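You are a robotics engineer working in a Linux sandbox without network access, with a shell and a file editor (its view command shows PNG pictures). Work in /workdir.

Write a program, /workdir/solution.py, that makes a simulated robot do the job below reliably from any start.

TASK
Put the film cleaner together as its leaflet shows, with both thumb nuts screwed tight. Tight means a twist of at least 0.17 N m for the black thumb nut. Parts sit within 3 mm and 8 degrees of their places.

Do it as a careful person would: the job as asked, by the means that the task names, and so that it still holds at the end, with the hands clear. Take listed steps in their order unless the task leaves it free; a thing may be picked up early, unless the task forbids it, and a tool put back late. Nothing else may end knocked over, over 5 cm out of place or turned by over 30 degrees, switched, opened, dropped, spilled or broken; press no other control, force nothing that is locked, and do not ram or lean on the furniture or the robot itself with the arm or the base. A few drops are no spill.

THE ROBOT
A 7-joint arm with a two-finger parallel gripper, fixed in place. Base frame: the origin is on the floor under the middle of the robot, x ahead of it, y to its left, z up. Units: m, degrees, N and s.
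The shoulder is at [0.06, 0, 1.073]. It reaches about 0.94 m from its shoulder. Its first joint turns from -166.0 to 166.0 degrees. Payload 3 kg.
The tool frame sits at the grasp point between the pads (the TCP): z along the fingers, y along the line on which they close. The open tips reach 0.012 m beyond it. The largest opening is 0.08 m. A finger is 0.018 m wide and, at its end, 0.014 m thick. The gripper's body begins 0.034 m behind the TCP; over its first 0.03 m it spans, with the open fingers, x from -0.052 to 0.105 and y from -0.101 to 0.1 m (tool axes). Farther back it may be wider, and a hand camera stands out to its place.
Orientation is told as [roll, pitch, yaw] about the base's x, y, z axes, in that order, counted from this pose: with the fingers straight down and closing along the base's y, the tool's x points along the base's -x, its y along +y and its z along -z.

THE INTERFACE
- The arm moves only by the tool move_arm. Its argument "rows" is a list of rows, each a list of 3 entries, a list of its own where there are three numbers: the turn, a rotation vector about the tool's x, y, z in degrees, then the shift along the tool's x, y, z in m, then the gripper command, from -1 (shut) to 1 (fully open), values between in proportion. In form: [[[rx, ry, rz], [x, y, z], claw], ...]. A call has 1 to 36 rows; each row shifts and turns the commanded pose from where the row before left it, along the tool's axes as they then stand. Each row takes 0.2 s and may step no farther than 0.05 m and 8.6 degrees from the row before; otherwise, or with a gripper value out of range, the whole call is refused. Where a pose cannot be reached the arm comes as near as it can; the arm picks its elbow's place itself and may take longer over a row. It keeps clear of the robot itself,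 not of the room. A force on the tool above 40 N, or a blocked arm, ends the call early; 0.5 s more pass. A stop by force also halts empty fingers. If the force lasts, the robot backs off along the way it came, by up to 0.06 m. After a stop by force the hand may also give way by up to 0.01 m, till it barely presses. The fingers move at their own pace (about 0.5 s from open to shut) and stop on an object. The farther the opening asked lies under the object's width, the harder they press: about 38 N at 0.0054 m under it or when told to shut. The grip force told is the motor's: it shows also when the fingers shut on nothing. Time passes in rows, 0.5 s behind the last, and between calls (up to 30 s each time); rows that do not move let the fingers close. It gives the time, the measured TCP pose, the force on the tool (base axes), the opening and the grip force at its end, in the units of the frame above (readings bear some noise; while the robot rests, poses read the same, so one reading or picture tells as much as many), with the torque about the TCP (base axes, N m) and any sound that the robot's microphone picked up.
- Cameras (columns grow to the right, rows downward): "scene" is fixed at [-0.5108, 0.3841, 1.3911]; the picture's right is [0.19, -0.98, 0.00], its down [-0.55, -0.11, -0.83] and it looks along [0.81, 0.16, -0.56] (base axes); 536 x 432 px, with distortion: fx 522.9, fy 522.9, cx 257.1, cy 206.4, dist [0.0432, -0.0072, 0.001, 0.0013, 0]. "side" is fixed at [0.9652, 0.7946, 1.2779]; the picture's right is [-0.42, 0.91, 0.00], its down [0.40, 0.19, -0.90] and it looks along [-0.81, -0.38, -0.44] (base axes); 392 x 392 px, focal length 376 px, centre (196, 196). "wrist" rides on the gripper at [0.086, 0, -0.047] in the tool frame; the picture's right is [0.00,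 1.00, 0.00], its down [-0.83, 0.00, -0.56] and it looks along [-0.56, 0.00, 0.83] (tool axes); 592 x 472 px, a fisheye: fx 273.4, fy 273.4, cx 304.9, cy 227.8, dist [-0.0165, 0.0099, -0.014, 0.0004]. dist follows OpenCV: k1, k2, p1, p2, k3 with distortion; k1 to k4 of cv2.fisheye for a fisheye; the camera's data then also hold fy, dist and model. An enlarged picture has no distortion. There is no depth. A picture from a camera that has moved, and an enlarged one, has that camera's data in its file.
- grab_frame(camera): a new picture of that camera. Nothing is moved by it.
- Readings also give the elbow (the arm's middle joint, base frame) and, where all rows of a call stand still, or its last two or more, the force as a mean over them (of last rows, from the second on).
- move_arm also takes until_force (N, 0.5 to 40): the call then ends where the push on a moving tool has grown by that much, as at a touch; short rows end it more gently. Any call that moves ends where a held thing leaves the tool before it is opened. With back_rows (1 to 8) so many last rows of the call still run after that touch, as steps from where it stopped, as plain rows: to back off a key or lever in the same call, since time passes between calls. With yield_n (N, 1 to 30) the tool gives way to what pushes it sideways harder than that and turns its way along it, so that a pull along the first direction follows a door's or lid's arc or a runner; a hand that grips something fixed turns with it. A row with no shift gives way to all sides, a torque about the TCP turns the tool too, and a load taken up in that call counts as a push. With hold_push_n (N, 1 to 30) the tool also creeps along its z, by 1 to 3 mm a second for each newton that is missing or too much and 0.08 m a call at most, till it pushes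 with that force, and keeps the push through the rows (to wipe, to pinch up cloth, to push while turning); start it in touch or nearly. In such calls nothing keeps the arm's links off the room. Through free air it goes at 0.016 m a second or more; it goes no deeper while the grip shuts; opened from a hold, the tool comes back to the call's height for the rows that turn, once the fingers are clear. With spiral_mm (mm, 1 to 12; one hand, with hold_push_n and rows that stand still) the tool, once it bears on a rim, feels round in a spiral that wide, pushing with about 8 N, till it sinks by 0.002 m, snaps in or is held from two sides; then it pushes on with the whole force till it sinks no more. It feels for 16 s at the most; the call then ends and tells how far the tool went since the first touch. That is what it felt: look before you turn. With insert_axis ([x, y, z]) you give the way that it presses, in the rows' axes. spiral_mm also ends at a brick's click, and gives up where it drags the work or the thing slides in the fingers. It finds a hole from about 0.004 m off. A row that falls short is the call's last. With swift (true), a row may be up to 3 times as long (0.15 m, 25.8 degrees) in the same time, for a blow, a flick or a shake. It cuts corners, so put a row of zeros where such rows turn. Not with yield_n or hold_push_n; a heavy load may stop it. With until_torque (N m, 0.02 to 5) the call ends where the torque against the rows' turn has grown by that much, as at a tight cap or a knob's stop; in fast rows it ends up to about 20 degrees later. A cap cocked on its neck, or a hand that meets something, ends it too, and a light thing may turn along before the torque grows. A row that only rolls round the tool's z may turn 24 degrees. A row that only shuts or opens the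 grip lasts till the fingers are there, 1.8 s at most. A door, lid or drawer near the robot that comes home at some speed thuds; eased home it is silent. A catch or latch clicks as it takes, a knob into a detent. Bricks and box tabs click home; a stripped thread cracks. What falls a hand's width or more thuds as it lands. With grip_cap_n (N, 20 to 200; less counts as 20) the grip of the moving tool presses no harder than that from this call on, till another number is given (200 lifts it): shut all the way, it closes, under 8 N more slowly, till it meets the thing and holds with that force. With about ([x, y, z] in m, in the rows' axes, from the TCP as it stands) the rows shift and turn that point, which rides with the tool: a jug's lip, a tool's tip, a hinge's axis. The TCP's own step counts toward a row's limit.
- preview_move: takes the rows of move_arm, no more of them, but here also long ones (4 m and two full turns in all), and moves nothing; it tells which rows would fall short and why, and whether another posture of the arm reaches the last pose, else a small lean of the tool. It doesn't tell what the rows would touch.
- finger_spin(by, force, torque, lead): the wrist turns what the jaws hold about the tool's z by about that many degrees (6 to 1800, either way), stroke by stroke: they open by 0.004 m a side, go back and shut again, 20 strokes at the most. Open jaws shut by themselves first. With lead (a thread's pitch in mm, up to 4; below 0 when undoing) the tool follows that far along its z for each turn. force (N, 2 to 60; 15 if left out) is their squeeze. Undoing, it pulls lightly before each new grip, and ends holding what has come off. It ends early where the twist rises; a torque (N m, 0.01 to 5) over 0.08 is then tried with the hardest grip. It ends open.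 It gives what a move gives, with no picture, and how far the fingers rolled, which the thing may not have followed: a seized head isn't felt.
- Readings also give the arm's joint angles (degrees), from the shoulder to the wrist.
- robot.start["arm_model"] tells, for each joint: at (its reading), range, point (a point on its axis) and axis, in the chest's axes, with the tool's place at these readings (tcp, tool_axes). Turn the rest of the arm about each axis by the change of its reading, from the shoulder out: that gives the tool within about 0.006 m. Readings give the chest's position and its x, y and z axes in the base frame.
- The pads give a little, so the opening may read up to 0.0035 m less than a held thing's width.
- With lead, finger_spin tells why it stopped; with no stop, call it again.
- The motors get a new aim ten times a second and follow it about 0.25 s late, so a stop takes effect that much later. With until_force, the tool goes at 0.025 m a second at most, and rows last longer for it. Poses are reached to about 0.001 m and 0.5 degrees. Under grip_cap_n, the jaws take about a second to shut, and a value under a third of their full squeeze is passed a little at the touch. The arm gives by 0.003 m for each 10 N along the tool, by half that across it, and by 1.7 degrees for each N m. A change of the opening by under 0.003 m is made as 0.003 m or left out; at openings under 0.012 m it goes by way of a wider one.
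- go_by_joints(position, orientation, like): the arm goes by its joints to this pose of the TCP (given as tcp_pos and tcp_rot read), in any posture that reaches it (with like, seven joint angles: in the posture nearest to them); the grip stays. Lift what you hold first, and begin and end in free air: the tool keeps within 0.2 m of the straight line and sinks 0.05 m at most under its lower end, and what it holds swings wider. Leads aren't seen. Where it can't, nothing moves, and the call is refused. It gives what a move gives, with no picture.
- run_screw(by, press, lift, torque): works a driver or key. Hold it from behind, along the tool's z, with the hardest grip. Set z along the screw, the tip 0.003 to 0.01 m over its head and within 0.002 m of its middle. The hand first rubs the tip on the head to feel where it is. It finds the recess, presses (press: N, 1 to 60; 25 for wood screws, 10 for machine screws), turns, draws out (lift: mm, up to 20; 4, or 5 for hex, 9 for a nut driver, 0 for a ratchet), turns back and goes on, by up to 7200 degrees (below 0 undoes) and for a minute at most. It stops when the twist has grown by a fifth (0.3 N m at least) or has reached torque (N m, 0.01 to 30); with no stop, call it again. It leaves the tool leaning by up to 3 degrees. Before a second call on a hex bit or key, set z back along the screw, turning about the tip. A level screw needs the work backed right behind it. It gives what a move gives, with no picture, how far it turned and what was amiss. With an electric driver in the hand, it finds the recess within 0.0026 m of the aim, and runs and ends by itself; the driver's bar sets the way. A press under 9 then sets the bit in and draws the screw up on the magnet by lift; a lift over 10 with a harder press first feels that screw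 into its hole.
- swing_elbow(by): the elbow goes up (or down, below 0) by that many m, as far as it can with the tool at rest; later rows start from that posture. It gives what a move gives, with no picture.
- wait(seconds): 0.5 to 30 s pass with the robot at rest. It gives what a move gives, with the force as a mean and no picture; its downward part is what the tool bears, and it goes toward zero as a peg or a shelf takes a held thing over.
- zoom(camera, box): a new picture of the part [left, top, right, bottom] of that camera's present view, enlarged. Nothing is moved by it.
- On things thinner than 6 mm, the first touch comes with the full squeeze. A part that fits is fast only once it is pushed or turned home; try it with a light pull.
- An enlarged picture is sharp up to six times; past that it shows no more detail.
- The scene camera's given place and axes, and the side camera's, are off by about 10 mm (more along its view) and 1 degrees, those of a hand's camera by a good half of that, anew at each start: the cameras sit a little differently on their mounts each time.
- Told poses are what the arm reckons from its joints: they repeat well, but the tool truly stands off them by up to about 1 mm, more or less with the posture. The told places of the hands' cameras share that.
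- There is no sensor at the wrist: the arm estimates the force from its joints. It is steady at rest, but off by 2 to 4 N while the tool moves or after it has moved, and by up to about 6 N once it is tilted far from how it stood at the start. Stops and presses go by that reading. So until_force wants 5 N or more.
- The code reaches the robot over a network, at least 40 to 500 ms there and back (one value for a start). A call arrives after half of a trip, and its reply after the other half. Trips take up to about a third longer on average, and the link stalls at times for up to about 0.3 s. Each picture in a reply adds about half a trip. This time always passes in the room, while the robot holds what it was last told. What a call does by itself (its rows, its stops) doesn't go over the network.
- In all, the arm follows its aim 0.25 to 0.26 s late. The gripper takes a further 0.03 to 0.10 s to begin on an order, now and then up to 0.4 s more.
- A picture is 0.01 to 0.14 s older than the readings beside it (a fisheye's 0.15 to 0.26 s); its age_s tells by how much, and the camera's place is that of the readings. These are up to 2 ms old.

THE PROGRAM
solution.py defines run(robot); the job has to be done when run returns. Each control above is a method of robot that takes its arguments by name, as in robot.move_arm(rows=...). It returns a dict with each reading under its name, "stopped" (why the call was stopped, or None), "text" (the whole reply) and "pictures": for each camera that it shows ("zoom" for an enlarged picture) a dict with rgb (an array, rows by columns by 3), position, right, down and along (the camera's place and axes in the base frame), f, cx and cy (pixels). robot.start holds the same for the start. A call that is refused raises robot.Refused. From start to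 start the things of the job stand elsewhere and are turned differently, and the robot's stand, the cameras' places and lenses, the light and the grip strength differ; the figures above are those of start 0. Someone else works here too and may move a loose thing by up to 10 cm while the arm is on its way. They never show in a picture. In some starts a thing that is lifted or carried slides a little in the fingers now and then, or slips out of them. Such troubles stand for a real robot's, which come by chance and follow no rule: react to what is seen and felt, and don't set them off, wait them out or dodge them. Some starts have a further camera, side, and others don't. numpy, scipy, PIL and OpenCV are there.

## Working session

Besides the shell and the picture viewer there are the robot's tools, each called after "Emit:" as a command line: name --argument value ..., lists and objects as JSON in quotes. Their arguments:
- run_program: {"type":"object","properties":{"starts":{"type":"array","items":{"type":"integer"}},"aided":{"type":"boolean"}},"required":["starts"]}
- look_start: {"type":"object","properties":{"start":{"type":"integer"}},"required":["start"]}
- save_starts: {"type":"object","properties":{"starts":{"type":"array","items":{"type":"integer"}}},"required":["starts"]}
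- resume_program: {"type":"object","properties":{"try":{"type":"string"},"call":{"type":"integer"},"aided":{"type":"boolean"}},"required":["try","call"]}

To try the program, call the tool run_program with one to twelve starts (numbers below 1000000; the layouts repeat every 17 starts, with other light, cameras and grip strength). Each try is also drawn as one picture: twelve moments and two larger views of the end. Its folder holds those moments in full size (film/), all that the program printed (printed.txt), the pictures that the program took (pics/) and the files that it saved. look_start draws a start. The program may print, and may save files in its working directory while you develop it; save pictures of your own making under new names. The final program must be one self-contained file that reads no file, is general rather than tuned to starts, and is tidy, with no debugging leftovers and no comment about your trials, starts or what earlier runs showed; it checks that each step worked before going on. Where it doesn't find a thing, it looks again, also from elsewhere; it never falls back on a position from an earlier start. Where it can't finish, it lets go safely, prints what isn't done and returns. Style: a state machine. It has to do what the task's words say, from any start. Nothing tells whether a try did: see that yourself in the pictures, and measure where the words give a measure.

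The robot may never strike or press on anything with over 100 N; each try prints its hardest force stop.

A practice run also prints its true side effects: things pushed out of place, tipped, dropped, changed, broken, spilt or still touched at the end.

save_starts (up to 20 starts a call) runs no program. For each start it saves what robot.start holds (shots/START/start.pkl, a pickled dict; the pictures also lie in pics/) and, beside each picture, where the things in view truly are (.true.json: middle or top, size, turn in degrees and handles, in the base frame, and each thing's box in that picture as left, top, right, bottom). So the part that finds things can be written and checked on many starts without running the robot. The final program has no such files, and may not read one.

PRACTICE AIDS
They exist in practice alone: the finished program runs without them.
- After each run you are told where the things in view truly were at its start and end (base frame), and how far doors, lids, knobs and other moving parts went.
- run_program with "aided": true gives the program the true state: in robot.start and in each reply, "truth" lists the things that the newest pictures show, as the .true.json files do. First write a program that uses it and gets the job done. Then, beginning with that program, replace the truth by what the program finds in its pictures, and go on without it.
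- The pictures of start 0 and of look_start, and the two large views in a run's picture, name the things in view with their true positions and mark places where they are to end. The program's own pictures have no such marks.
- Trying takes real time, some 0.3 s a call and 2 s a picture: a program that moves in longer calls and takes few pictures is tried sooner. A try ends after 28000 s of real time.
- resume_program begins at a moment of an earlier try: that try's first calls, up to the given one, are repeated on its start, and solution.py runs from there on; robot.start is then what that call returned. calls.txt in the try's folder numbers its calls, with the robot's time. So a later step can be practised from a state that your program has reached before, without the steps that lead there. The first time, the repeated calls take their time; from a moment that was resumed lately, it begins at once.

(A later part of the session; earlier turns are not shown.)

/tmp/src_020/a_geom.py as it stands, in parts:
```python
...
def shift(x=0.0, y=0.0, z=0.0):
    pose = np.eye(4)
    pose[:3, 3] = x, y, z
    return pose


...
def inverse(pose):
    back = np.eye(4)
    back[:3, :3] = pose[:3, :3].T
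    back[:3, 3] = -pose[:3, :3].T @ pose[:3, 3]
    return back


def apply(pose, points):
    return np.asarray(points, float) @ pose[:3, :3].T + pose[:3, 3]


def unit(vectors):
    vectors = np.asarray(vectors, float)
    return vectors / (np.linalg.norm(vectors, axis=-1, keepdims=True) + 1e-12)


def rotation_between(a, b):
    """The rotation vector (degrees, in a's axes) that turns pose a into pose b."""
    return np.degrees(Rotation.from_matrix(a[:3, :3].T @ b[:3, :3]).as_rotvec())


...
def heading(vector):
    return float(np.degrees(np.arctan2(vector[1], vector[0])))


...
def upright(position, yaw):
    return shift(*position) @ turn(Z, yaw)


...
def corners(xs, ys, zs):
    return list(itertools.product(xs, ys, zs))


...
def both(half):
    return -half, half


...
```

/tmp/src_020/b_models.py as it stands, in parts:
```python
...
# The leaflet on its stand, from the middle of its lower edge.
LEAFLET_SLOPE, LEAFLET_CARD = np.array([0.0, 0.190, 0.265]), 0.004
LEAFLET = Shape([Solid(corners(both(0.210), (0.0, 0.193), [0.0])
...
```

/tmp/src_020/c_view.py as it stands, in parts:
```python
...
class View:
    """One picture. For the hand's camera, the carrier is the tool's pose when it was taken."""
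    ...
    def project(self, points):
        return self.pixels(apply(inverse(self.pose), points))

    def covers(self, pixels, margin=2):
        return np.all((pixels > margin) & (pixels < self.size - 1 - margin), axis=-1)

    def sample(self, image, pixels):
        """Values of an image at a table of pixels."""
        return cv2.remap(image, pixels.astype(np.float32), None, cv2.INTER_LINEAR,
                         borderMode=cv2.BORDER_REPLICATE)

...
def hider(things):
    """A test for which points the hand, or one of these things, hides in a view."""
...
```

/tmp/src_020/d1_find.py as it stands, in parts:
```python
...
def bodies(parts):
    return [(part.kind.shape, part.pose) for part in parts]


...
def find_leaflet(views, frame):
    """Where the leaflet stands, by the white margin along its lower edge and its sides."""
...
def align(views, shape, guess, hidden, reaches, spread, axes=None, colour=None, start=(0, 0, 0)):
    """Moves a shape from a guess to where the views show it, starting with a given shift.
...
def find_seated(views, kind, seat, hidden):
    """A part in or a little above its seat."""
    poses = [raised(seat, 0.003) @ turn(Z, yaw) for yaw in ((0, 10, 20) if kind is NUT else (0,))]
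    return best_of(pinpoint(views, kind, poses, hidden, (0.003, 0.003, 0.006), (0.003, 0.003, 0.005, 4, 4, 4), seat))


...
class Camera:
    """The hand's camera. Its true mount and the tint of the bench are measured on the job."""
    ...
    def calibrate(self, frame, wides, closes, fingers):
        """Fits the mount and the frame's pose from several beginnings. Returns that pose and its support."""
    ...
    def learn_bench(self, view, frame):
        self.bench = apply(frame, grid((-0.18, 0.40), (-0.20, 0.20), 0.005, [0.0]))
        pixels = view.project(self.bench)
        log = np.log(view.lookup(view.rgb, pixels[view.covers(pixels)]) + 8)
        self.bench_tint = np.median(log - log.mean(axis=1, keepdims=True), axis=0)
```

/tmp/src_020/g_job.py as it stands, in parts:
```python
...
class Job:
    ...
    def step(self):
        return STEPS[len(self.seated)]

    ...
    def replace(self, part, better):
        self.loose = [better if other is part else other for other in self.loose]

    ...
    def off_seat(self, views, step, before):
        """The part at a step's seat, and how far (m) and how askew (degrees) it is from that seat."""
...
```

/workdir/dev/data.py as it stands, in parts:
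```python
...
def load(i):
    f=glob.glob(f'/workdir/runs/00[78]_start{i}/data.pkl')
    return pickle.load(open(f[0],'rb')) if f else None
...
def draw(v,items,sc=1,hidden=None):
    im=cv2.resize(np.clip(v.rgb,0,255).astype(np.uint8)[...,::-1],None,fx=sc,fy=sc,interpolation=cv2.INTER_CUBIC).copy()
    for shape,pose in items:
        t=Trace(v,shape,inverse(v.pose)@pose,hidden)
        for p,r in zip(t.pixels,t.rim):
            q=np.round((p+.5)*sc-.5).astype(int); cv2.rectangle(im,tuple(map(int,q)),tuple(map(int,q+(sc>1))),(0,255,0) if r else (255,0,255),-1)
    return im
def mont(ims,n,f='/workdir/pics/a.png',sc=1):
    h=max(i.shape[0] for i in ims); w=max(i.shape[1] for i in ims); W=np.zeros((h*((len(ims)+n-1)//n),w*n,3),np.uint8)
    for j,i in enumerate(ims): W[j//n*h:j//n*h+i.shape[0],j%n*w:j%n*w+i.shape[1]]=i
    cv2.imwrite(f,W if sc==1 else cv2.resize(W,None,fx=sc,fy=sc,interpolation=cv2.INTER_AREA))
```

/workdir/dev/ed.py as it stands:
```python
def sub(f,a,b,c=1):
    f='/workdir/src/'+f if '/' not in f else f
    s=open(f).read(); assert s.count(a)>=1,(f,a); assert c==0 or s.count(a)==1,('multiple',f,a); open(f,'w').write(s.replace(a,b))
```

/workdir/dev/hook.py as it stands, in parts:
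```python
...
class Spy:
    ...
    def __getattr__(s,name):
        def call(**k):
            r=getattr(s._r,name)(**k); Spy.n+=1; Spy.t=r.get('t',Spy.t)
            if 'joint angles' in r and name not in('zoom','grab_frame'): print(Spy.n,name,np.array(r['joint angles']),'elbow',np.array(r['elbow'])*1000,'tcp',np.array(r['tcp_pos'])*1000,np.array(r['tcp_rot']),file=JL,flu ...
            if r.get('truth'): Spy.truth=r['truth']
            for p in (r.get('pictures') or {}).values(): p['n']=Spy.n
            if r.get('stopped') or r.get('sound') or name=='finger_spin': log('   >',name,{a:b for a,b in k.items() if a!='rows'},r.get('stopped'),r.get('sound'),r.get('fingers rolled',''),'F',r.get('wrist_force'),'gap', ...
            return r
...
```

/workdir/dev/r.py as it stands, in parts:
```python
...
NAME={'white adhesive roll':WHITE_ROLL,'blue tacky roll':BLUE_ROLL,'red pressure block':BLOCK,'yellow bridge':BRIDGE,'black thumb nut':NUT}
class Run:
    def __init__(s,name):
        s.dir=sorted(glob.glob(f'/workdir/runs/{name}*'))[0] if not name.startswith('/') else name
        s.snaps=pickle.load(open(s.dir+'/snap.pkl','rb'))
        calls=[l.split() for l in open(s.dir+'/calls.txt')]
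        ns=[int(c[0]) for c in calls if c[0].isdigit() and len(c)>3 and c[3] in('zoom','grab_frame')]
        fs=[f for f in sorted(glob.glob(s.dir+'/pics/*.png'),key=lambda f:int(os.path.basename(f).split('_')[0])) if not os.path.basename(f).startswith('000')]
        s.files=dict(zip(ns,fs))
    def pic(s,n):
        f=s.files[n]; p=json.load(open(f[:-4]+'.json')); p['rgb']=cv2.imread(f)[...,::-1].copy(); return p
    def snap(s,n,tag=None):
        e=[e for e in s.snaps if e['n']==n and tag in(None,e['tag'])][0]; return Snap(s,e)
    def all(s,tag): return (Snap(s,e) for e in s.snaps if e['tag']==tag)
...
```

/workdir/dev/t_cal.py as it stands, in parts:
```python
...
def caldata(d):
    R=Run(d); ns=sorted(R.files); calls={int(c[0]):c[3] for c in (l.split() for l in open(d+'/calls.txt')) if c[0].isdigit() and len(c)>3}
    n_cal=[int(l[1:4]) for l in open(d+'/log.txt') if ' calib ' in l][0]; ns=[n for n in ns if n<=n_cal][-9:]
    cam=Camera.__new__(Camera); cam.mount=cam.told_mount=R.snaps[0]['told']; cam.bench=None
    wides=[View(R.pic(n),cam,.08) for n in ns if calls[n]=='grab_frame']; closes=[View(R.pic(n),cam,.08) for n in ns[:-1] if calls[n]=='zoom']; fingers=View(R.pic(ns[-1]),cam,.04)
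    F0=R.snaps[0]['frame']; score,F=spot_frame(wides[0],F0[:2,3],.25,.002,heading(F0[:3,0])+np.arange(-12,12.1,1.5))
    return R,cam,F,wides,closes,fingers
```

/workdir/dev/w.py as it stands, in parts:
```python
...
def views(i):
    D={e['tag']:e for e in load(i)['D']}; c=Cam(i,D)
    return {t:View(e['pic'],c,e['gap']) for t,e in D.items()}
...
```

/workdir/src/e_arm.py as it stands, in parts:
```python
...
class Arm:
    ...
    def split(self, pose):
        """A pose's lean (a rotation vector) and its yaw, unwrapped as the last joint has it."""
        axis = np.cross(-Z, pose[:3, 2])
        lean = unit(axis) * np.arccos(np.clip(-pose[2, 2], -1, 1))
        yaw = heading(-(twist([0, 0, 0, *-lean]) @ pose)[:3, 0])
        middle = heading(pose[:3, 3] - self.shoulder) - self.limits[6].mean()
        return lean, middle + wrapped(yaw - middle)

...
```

```bash
cd /workdir && cat runs/022_start30/printed.txt | head -7 | cut -c1-120; ls runs/022_start30/pics | tail; export OMP_NUM_THREADS=1; cat > /tmp/t1.py <<'EOF'
exec(open('/workdir/dev/r.py').read())
fs=sorted(glob.glob('/workdir/runs/022_start30/pics/*zoom*.png'))[-2:]
print(fs)
mont([cv2.resize(cv2.imread(f),(700,700)) for f in fs],2)
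EOF
python3 /tmp/t1.py
```

```text
start [-44.66 200.80  60.09] [-0.10  0.00 47.30] F [ 0.28  0.42 -0.20] T [-0.02 -0.01 -0.04] [ 14.00  60.00  40.00  81.0
30 [-43.46 201.15  29.19] [-0.10  0.00 47.30] F [0.00 1.13 0.10] T [-0.17 -0.03 -0.16] [ 15.00  63.00  39.00  79.00 -44.
28 [-43.53 201.22  28.19] [-0.10  0.00 47.30] F [-0.14  0.85  0.20] T [-0.10 -0.04 -0.16] [ 15.00  63.00  38.00  79.00 -
26 [-43.60 201.29  26.29] [-0.10  0.00 47.30] F [-0.63  1.06 -0.20] T [-0.14 -0.04 -0.14] [ 16.00  63.00  38.00  79.00 -
24 [-43.32 201.29  23.99] [-0.10  0.00 47.30] F [-0.28  1.13  0.20] T [-0.12 -0.01 -0.11] [ 16.00  64.00  38.00  79.00 -
22 [-43.24 201.50  22.59] [-0.10 -0.30 47.30] F [-0.71  0.00  2.20] T [ 0.04 -0.08 -0.15] [ 16.00  64.00  38.00  79.00 -
20 [-43.31 201.71  21.69] [-0.20 -0.60 47.20] F [-0.43 -0.99  4.00] T [ 0.22 -0.09 -0.15] [ 16.00  64.00  38.00  79.00 -
149_zoom.json
149_zoom.png
161_scene.json
161_scene.png
162_zoom.json
162_zoom.png
163_side.json
163_side.png
164_zoom.json
164_zoom.png
['/workdir/runs/022_start30/pics/162_zoom.png', '/workdir/runs/022_start30/pics/164_zoom.png']
```

View /workdir/pics/a.png

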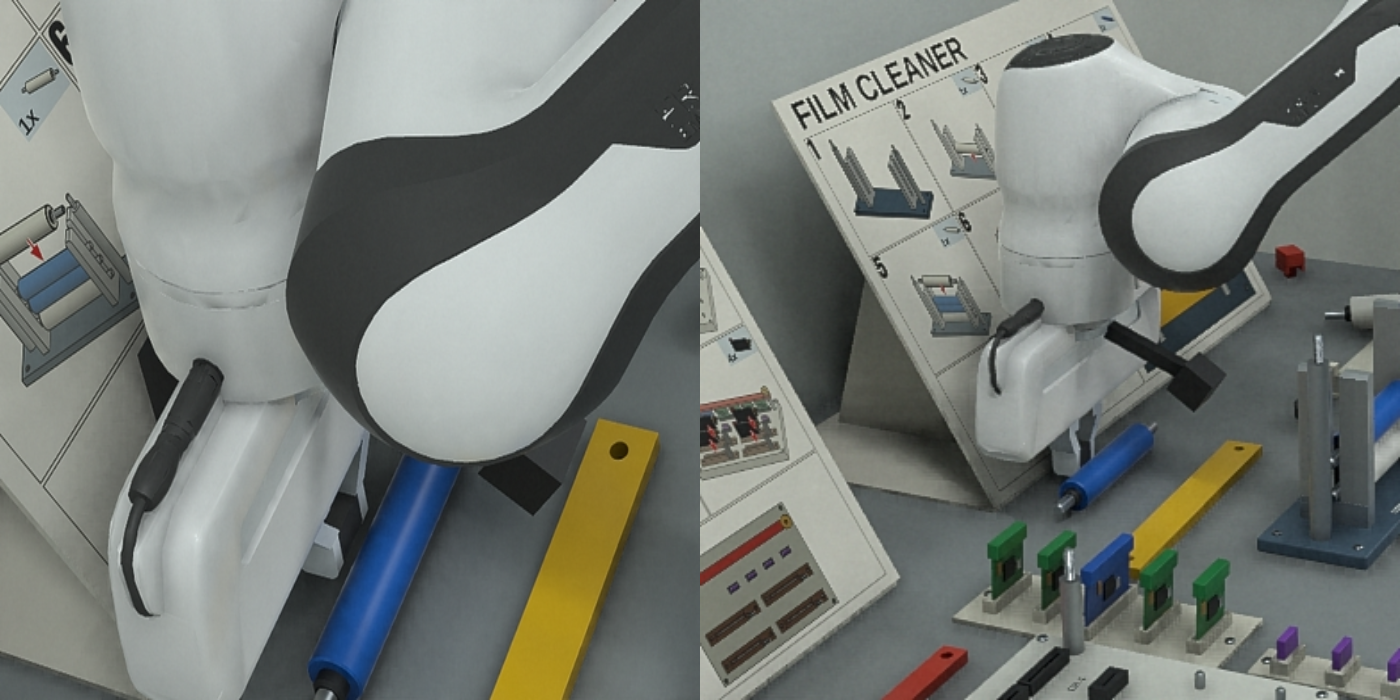

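```bash
cd /workdir && export OMP_NUM_THREADS=1 OPENBLAS_NUM_THREADS=1 && cat > /tmp/t1.py <<'EOF'
exec(open('/workdir/dev/r.py').read())
for name in ('021_start30','021_start21','019_start14','019_start16'):
    R=Run(name); S=list(R.all('survey'))[:1]; s=S[0]; u=unit(LEAFLET_SLOPE); out=[]
    for lo,hi in ((.005,.05),(.05,.1),(.1,.16),(.16,.24)):
        a,b=np.meshgrid(np.arange(-.19,.19,.001),np.arange(lo,hi,.001)); P=a[...,None]*X+b[...,None]*u
        res=[]
        for dy in np.arange(-.02,.02,.0005):
            W=apply(s.leaflet@shift(y=dy),P); ims=[];ms=[]
            for v in s.views:
                px=v.project(W); g=v.rgb.mean(2); g=g-cv2.GaussianBlur(g,(0,0),4)
                ims.append(v.sample(g,px)); ms.append(v.covers(px)&~hider([(FRAME,s.frame)])(v,W.reshape(-1,3)[::1]).reshape(a.shape) if dy==-.02 else None)
            if ms[0] is not None: M=ms
            num=den=0
            for i in range(4):
                for j in range(i):
                    m=M[i]&M[j]; num+=np.sum(ims[i][m]*ims[j][m]); den+=np.sqrt(np.sum(ims[i][m]**2)*np.sum(ims[j][m]**2))
            res.append((num/(den+1e-9),dy))
        out.append('%.2f %.1f'%(max(res)[0],max(res)[1]*1000))
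    t=[t for e in R.snaps for t in e['truth'] or [] if 'film cleaner leaflet' in t['name']][0]
    print(name,out,apply(inverse(s.leaflet),t['centre'])*1000,t)
EOF
python3 /tmp/t1.py
```

```text
021_start30 ['0.84 -6.0', '0.77 -10.5', '0.72 -17.5', '0.62 -20.0'] [ -1.1  97.0 133.6] {'name': 'film cleaner leaflet', 'centre': [0.755, 0.479, 0.873], 'size': [0.42, 0.193, 0.265], 'yaw': -45.0, 'tilt': 0, 'foot_top_z': [0.74, 1.005]}
021_start21 ['0.70 -1.0', '0.73 -8.5', '0.60 -15.5', '0.66 -20.0'] [  1.2  99.5 134.2] {'name': 'film cleaner leaflet', 'centre': [0.264, 0.771, 0.873], 'size': [0.42, 0.193, 0.265], 'yaw': 0.0, 'tilt': 0, 'foot_top_z': [0.74, 1.005]}
019_start14 ['0.86 -4.5', '0.76 -9.5', '0.70 -15.5', '0.65 -20.0'] [ -1.4  98.5 133.2] {'name': 'film cleaner leaflet', 'centre': [0.177, 0.869, 0.873], 'size': [0.42, 0.193, 0.265], 'yaw': 2.0, 'tilt': 0, 'foot_top_z': [0.74, 1.005]}
019_start16 ['0.91 -5.5', '0.80 -11.0', '0.79 -18.0', '0.59 -20.0'] [ -0.8  98.6 133.3] {'name': 'film cleaner leaflet', 'centre': [0.18, 0.819, 0.873], 'size': [0.42, 0.193, 0.265], 'yaw': 0.0, 'tilt': 0, 'foot_top_z': [0.74, 1.005]}
```

```bash
cd /workdir && export OMP_NUM_THREADS=1 OPENBLAS_NUM_THREADS=1 && python3 - <<'EOF'
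exec(open('/workdir/dev/ed.py').read())
sub('b_models.py','np.array([0.0, 0.190, 0.265]), 0.004','np.array([0.0, 0.153, 0.265]), 0.000')
s=open('/tmp/t1.py').read().replace("u=unit(LEAFLET_SLOPE)","s.leaflet,c=find_leaflet(s.views,s.frame); u=unit(LEAFLET_SLOPE)").replace("t['centre'])*1000,t)","t['centre'])*1000,round(c,2),round(heading(s.leaflet[:3,0])-t['yaw'],1),(inverse(s.frame)@s.leaflet)[:3,3]*1000)").replace("'019_start16'","'019_start16','019_start11','019_start12','018_start2','018_start8'").replace("-.02,.02,.0005","-.01,.01,.0005").replace("dy==-.02","dy==-.01")
open('/tmp/t1.py','w').write(s)
EOF
python3 /tmp/t1.py
```

```text
021_start30 ['0.87 -6.5', '0.83 -6.5', '0.67 -6.0', '0.66 -6.0'] [  1.4  93.1 133.6] 0.75 -0.3 [ 93.3 218.2   0.0]
021_start21 ['0.81 -3.0', '0.75 -4.0', '0.67 -5.0', '0.70 -5.0'] [  1.5  95.7 134.2] 0.88 0.7 [ 65.7 216.1   0.0]
019_start14 ['0.88 -5.0', '0.83 -4.5', '0.73 -4.0', '0.71 -4.5'] [ -1.3  94.8 133.2] 0.84 -0.4 [ 79.8 213.7   0.0]
019_start16 ['0.93 -6.5', '0.87 -7.0', '0.78 -6.5', '0.71 -7.0'] [ -0.7  94.6 133.3] 0.82 -0.0 [ 80.1 213.6   0.0]
019_start11 ['0.86 -5.5', '0.92 -5.0', '0.81 -4.0', '0.81 -4.0'] [  0.7  94.8 132.9] 0.81 -0.1 [ 49.3 208.6   0.0]
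019_start12 ['0.88 -4.0', '0.80 -5.0', '0.79 -5.0', '0.76 -5.0'] [  1.5  94.9 132.7] 0.84 0.4 [130.9 215.1   0.0]
018_start2 ['0.87 -4.0', '0.88 -5.0', '0.77 -6.0', '0.78 -6.5'] [ -2.8  94.1 132.4] 0.89 -0.5 [150.2 212.1   0.0]
018_start8 ['0.90 -4.0', '0.86 -4.5', '0.80 -4.5', '0.80 -4.0'] [  0.6  95.3 132.5] 0.8 0.4 [ 98.0 218.2   0.0]
```

```bash
cd /workdir && export OMP_NUM_THREADS=1 OPENBLAS_NUM_THREADS=1 && python3 - <<'EOF'
exec(open('/workdir/dev/r.py').read())
import collections
ext=collections.defaultdict(list)
for d in sorted(glob.glob('/workdir/runs/01[6-9]*'))+sorted(glob.glob('/workdir/runs/021*')):
    if not os.path.exists(d+'/snap.pkl') or '019_start10' in d: continue
    sn=pickle.load(open(d+'/snap.pkl','rb')); F=sn[0]['frame']; seen={}
    for e in sn:
        for t in e['truth'] or []:
            if t['name'] in NAME or 'centre' not in t: continue
            c=apply(inverse(F),t['centre']); seen[(t['name'],)+tuple((c/.03).round())]=(c,t)
    for k,(c,t) in seen.items():
        T=upright(c,t['yaw']-heading(F[:3,0])); p=apply(T,np.array(corners(*[both(v/2) for v in t['size']])))
        ext[k[0]].append(np.r_[p.min(0),p.max(0)])
for k,v in ext.items():
    v=np.array(v)*1000; print(k,len(v),'lo',v[:,:3].min(0),'hi',v[:,3:].max(0), ('ymin range %.0f %.0f xmax %.0f %.0f'%(v[:,1].min(),v[:,1].max(),v[:,3].min(),v[:,3].max())) if 'leaflet' in k else '')
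EOF
```

```text
film cleaner leaflet 20 lo [-173.4  197.1   -0.7] hi [358.0 418.5 266.7] ymin range 197 224 xmax 247 358
green driver card 76 lo [-241.5    5.5    2.8] hi [-202.6  154.9   49.2] 
blue pattern card 19 lo [-249.8   73.5    2.8] hi [-193.9   87.0   49.2] 
purple blade fuse 75 lo [-246.7 -150.0    4.3] hi [-223.9  -37.5   25.7] 
brass thumb nut 10 lo [-338.7 -163.3   -1.7] hi [-311.7 -133.1   15.7] 
```

```bash
cd /workdir && export OMP_NUM_THREADS=1 OPENBLAS_NUM_THREADS=1 && python3 - <<'EOF'
exec(open('/workdir/dev/ed.py').read())
sub('b_models.py','np.array([0.0, 0.153, 0.265]), 0.000','np.array([0.0, 0.153, 0.265]), 0.0065')
exec(open('/workdir/dev/r.py').read())
ims=[]
for d in ['016_start1','016_start7']+[os.path.basename(x) for x in sorted(glob.glob('/workdir/runs/01[89]*')) if '019_start4' not in x]:
    R=Run(d); s=next(R.all('survey')); v=s.views[3]
    xs,ys=np.meshgrid(np.arange(-.45,.0,.0015),np.arange(.40,.08,-.0015))
    im=v.sample(v.rgb,v.project(apply(s.frame,np.stack([xs,ys,0*xs],-1))))[...,::-1].clip(0,255).astype(np.uint8).copy()
    for x in (-.3,-.2,-.1): cv2.line(im,(int((x+.45)/.0015),0),(int((x+.45)/.0015),300),(0,255,0))
    cv2.line(im,(0,int(.2/.0015)),(300,int(.2/.0015)),(0,255,0)); cv2.putText(im,d[4:],(5,15),0,.5,(0,255,255)); ims.append(im)
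mont(ims,5)
EOF
```

```text
(no output)
```

View /workdir/pics/a.png

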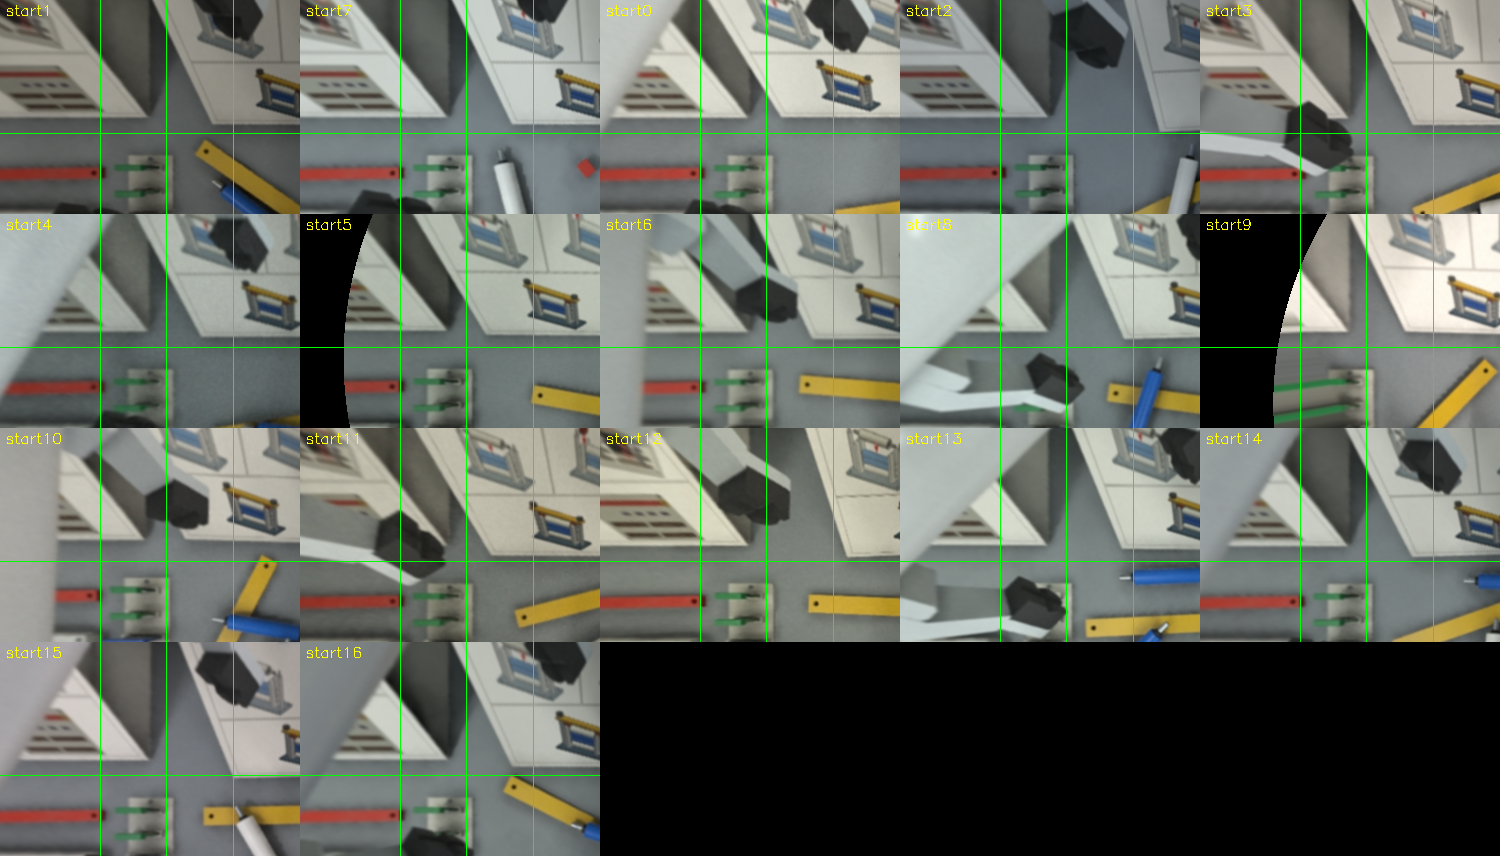

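```bash
cd /workdir && export OMP_NUM_THREADS=1 && cat > dev/zs.py <<'EOF'
# montage of zooms of a run between two times: zs.py RUN t0 t1 [cols] [size]
import sys,glob,os,cv2,numpy as np
d=sys.argv[1]; t0,t1=map(float,sys.argv[2:4]); n=int(sys.argv[4]) if len(sys.argv)>4 else 7; S=int(sys.argv[5]) if len(sys.argv)>5 else 220
calls=[c for c in (l.split() for l in open(d+'/calls.txt')) if c[0].isdigit() and len(c)>3 and c[3] in('zoom','grab_frame')]
fs=[f for f in sorted(glob.glob(d+'/pics/*.png'),key=lambda f:int(os.path.basename(f).split('_')[0])) if not os.path.basename(f).startswith('000')]
ims=[]
for c,f in zip(calls,fs):
    if c[3]=='zoom' and t0<=float(c[1])<=t1:
        im=cv2.resize(cv2.imread(f),(S,S),interpolation=cv2.INTER_AREA); cv2.putText(im,f'{c[0]} {float(c[1]):.0f}s',(3,14),0,.5,(0,255,255)); ims.append(im)
W=np.zeros((S*((len(ims)+n-1)//n),S*n,3),np.uint8)
for j,i in enumerate(ims): W[j//n*S:j//n*S+S,j%n*S:j%n*S+S]=i
cv2.imwrite('/workdir/pics/a.png',W)
EOF
python3 dev/zs.py runs/020_start21 500 930 8 200
```

```text
(no output)
```

View /workdir/pics/a.png

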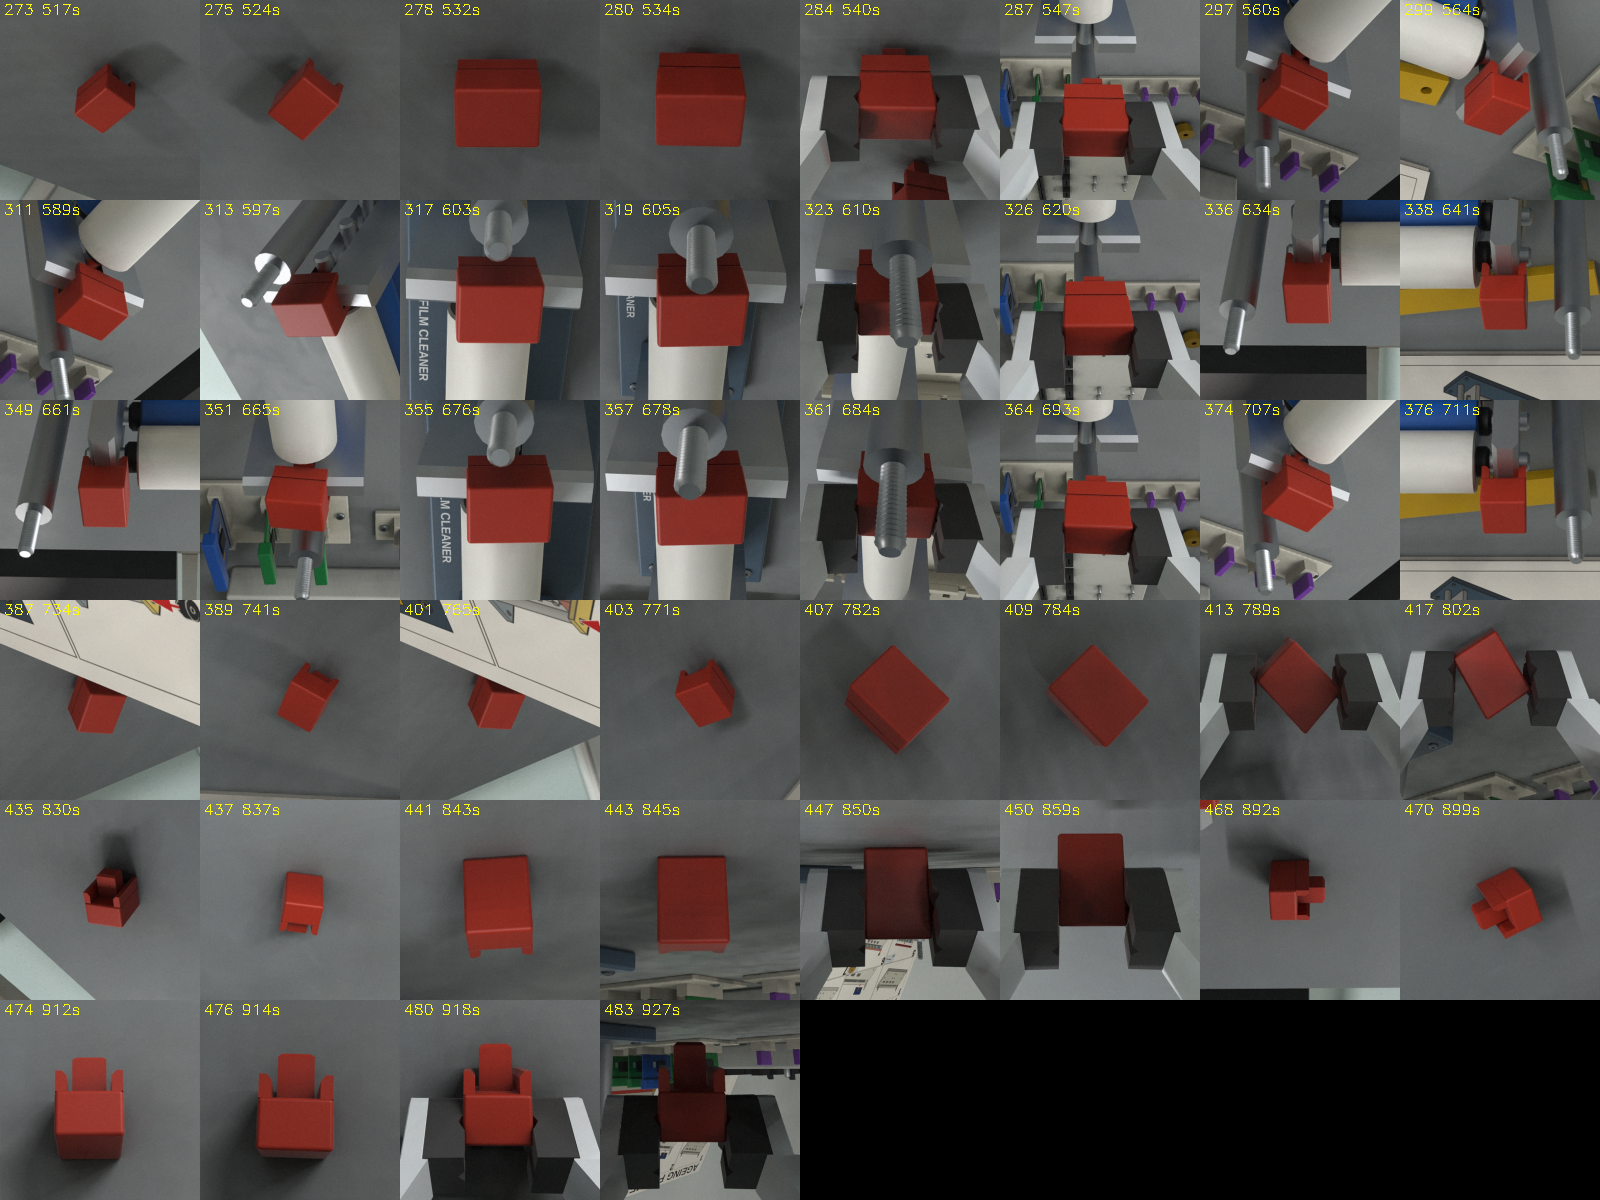

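```bash
cd /workdir && export OMP_NUM_THREADS=1 OPENBLAS_NUM_THREADS=1 && grep -h "seat red" runs/01[89]*/log.txt runs/021*/log.txt | cut -c13-110 | sed 's/  */ /g' | awk '{print}' | sort -k9 | head -45; cat > dev/t_raw.py <<'EOF'
# rebuild calibration for a run without snaps
exec(open('/workdir/dev/r.py').read())
def raw(d,F0):
    R=Run.__new__(Run); R.dir=d
    calls=[c for c in (l.split() for l in open(d+'/calls.txt')) if c[0].isdigit() and len(c)>3 and c[3] in('zoom','grab_frame')]
    fs=[f for f in sorted(glob.glob(d+'/pics/*.png'),key=lambda f:int(os.path.basename(f).split('_')[0])) if not os.path.basename(f).startswith('000')]
    R.files={int(c[0]):f for c,f in zip(calls,fs)}; kind={int(c[0]):c[3] for c in calls}
    z=[n for n in R.files if kind[n]=='zoom'][3]; ns=[n for n in sorted(R.files) if n<=z][-9:]
    cam=Camera.__new__(Camera); cam.mount=cam.told_mount=Run('019_start4').snaps[0]['told']; cam.bench=None
    wides=[View(R.pic(n),cam,.08) for n in ns if kind[n]=='grab_frame']; closes=[View(R.pic(n),cam,.08) for n in ns[:-1] if kind[n]=='zoom']
    F,s=cam.calibrate(F0,wides,closes,View(R.pic(z),cam,.04)); cam.learn_bench(wides[0],F); print('calib',s,F[:3,3]*1000)
    return R,cam,F
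EOF
cat > /tmp/t1.py <<'EOF'
exec(open('/workdir/dev/t_raw.py').read())
R,cam,F=raw('/workdir/runs/020_start21',upright([.2,.46,.74],0))
class J: frame=F
ims=[]
for ns in ((297,299),(336,338),(374,376)):
    views=[View(R.pic(n),cam,.08) for n in ns]; before=[Part(s.kind,F@s.pose) for s in STEPS[:4]]
    f,o,a=Job.off_seat(J,views,STEPS[4],before); print(f.score,o*1000,a,rotation_between(F,f.part.pose))
    ims+=[draw(v,[(BLOCK.shape,f.part.pose)],2)[::2,::2] for v in views]
mont(ims,3,sc=.8)
EOF
python3 /tmp/t1.py
```

```text
 seat red 0.74 off [-0.7 0.6 -0.5] askew 0.9 ERR [-1.3 1.0 1.4] dyaw -0.1 ttilt 1
 seat red 0.92 off [-0.5 -0.7 -0.5] askew 1.2 ERR [ 0.1 -1.3 1.1] dyaw 0.5 ttilt 1
 seat red 0.85 off [-0.4 0.6 -0.0] askew 1.3 ERR [-2.1 -0.2 0.4] dyaw -0.1 ttilt 1
 seat red 0.84 off [-0.8 0.8 -0.6] askew 1.7 ERR [ 1.4 -0.5 -0.6] dyaw -0.0 ttilt 1
 seat red 0.71 off [-0.8 -1.1 -0.4] askew 1.9 ERR [-0.9 -1.1 0.8] dyaw -0.3 ttilt 4
 seat red 0.90 off [-0.3 0.8 -0.7] askew 2.5 ERR [-1.1 1.1 0.0] dyaw 0.8 ttilt 3
 seat red 0.72 off [-0.5 -0.9 -0.5] askew 2.9 ERR [2.0 0.3 0.6] dyaw 0.1 ttilt 3
 seat red 0.86 off [-0.5 0.7 -0.7] askew 3.5 ERR [ 0.8 -1.2 -0.2] dyaw -1.2 ttilt 5
 seat red 0.79 off [-0.4 -0.7 -0.6] askew 4.0 ERR [-0.0 -0.9 0.1] dyaw -0.2 ttilt 4
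 seat red 0.86 off [ 0.6 -1.0 -0.6] askew 0.7 ERR [ 0.2 -2.3 -0.7] dyaw 0.3 ttilt 3
 seat red 0.71 off [ 0.8 0.6 -0.4] askew 0.7 ERR [2.7 0.7 0.5] dyaw 0.1 ttilt 2
 seat red 0.86 off [ 0.7 0.6 -0.8] askew 1.0 ERR [-0.3 -0.4 0.1] dyaw -0.9 ttilt 1
 seat red 0.65 off [ 0.6 0.7 -0.5] askew 1.4 ERR [-0.9 -0.7 0.5] dyaw -1.2 ttilt 1
 seat red 0.67 off [ 0.1 -0.6 -0.5] askew 1.5 ERR [ 0.3 -2.1 1.4] dyaw -0.3 ttilt 0
 seat red 0.82 off [ 0.4 0.9 -0.4] askew 1.6 ERR [ 0.2 -0.8 0.9] dyaw 0.4 ttilt 3
 seat red 0.82 off [ 0.8 0.2 -0.1] askew 1.7 ERR [-0.8 0.3 0.5] dyaw -1.1 ttilt 0
 seat red 0.87 off [ 1.0 0.9 -0.4] askew 1.7 ERR [0.5 0.8 0.4] dyaw -0.8 ttilt 2
 seat red 0.87 off [ 0.8 0.9 -0.2] askew 2.0 ERR [-0.7 1.0 0.7] dyaw -1.1 ttilt 3
 seat red 0.62 off [ 0.7 -0.6 0.2] askew 2.0 ERR [-1.6 -0.7 0.9] dyaw 0.1 ttilt 3
 seat red 0.86 off [ 0.9 0.9 -0.6] askew 2.1 ERR [ 0.1 -1.0 -0.3] dyaw -0.5 ttilt 5
 seat red 0.85 off [ 0.3 -1.1 -0.5] askew 2.1 ERR [-0.5 0.0 0.5] dyaw 0.4 ttilt 5
 seat red 0.70 off [ 0.6 0.8 -0.4] askew 2.2 ERR [-0.3 -0.7 1.6] dyaw -0.6 ttilt 2
 seat red 0.86 off [ 0.5 -1.0 -0.6] askew 2.2 ERR [-0.7 0.7 -0.1] dyaw 0.1 ttilt 5
 seat red 0.88 off [ 0.8 -0.6 -0.2] askew 2.7 ERR [0.9 0.8 0.6] dyaw -0.5 ttilt 2
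 seat red 0.62 off [ 0.7 0.8 -0.6] askew 2.8 ERR [-1.7 0.7 0.2] dyaw 0.7 ttilt 5
 seat red 0.86 off [ 0.4 0.9 -0.7] askew 2.9 ERR [ 0.9 0.7 -0.1] dyaw -1.2 ttilt 4
 seat red 0.73 off [ 0.5 -0.9 -0.5] askew 2.9 ERR [-2.0 0.8 -0.2] dyaw 0.1 ttilt 4
 seat red 0.66 off [ 0.6 -1.1 -0.9] askew 3.0 ERR [-1.7 0.4 -0.6] dyaw 1.4 ttilt 5
 seat red 0.71 off [ 0.7 1.0 -0.7] askew 3.3 ERR [-1.4 1.4 1.4] dyaw -0.3 ttilt 5
 seat red 0.82 off [ 0.5 -1.0 -0.1] askew 3.5 ERR [ 0.4 0.5 -0.0] dyaw 1.2 ttilt 5
 seat red 0.66 off [ 0.4 -0.9 -0.5] askew 3.6 ERR [-1.4 -0.9 1.0] dyaw -0.4 ttilt 5
 seat red 0.90 off [ 0.4 0.8 -0.5] askew 3.6 ERR [1.3 0.0 0.3] dyaw 0.2 ttilt 5
calib 0.8392803532833273 [200.2 458.5 739.0]
0.6477369745123738 [-0.1  0.8 -0.8] 2.850854554089853 [-2.8 -0.7 -0.3]
0.837854249854679 [ 0.5  1.4 -0.8] 3.6708466064230274 [-2.1 -0.1 -3.1]
0.8310281865785738 [-0.9 -0.9 -2.4] 3.012054241768168 [-2.5 -0.9 -1.4]
```

```bash
cd /workdir && export OMP_NUM_THREADS=1 OPENBLAS_NUM_THREADS=1 && cat > /tmp/t1.py <<'EOF'
exec(open('/workdir/dev/t_raw.py').read())
R,cam,F=raw('/workdir/runs/020_start21',upright([.2,.46,.74],0))
ims=[]; rng=np.random.default_rng(0)
for ns in ((297,299),(336,338),(374,376)):
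    views=[View(R.pic(n),cam,.08) for n in ns]; before=[Part(s.kind,F@s.pose) for s in STEPS[:4]]; step=STEPS[4]
    for k in range(4):
        F1=F@shift(*rng.normal(0,.0002,3)*(k>0))
        frame,sup,_=align(views,FRAME,F1,hider(bodies(before+[Part(step.kind,F1@step.pose)])),(0.003,0.002,0.001,0.001),(0.001,0.001,0.001,0.1,0.1,0.2))
        f=find_seated(views,BLOCK,frame@step.pose,hider([(FRAME,frame)]+bodies(before)))
        print(ns,'frame',(inverse(F)@frame)[:3,3]*1000,round(sup,2),'block',round(f.score,2),(inverse(F@step.pose)@f.part.pose)[:3,3]*1000,rotation_between(F,f.part.pose))
    ims+=[draw(v,[(BLOCK.shape,f.part.pose),(FRAME,frame)],2,hider([(BLOCK.shape,f.part.pose),(FRAME,frame)]))[::2,::2] for v in views]
mont(ims,3,sc=.9)
EOF
python3 /tmp/t1.py
```

```text
calib 0.8392803532833273 [200.2 458.5 739.0]
(297, 299) frame [-0.7  0.9 -1.1] 0.72 block 0.65 [-0.9  1.8 -1.9] [-2.8 -0.7 -0.3]
(297, 299) frame [-0.8  0.9 -0.7] 0.7 block 0.63 [-0.9  2.0 -1.6] [-2.8  0.0 -0.7]
(297, 299) frame [-0.7  0.9 -1.2] 0.71 block 0.66 [-1.0  1.7 -2.1] [-2.8 -0.9 -0.2]
(297, 299) frame [-0.9  0.9  0.6] 0.69 block 0.62 [-1.2  2.0 -1.8] [-2.2  0.8  0.7]
(336, 338) frame [ 0.1  0.2 -0.8] 0.85 block 0.84 [ 0.7  1.7 -1.6] [-2.1 -0.1 -3.1]
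(336, 338) frame [ 0.1  0.2 -0.7] 0.85 block 0.84 [ 0.7  1.7 -1.6] [-2.0 -0.0 -3.1]
(336, 338) frame [ 0.2  0.3 -0.8] 0.86 block 0.84 [ 0.7  1.7 -1.6] [-1.9 -0.1 -3.1]
(336, 338) frame [ 0.1 -0.2 -0.1] 0.78 block 0.84 [ 0.5 -0.5 -3.4] [-2.4  0.0 -2.8]
(374, 376) frame [ 0.0 -0.2 -1.0] 0.62 block 0.83 [-0.9 -1.1 -3.4] [-2.5 -0.9 -1.4]
(374, 376) frame [-1.1 -1.0 -1.7] 0.8 block 0.81 [-1.0 -1.3 -3.6] [-2.7 -1.1 -0.7]
(374, 376) frame [-1.2 -1.1 -1.7] 0.81 block 0.81 [-1.0 -1.3 -3.6] [-2.8 -1.1 -0.7]
(374, 376) frame [ 0.1 -0.2 -0.9] 0.62 block 0.8 [-1.0 -1.2 -3.7] [-2.3 -0.8 -0.4]
```

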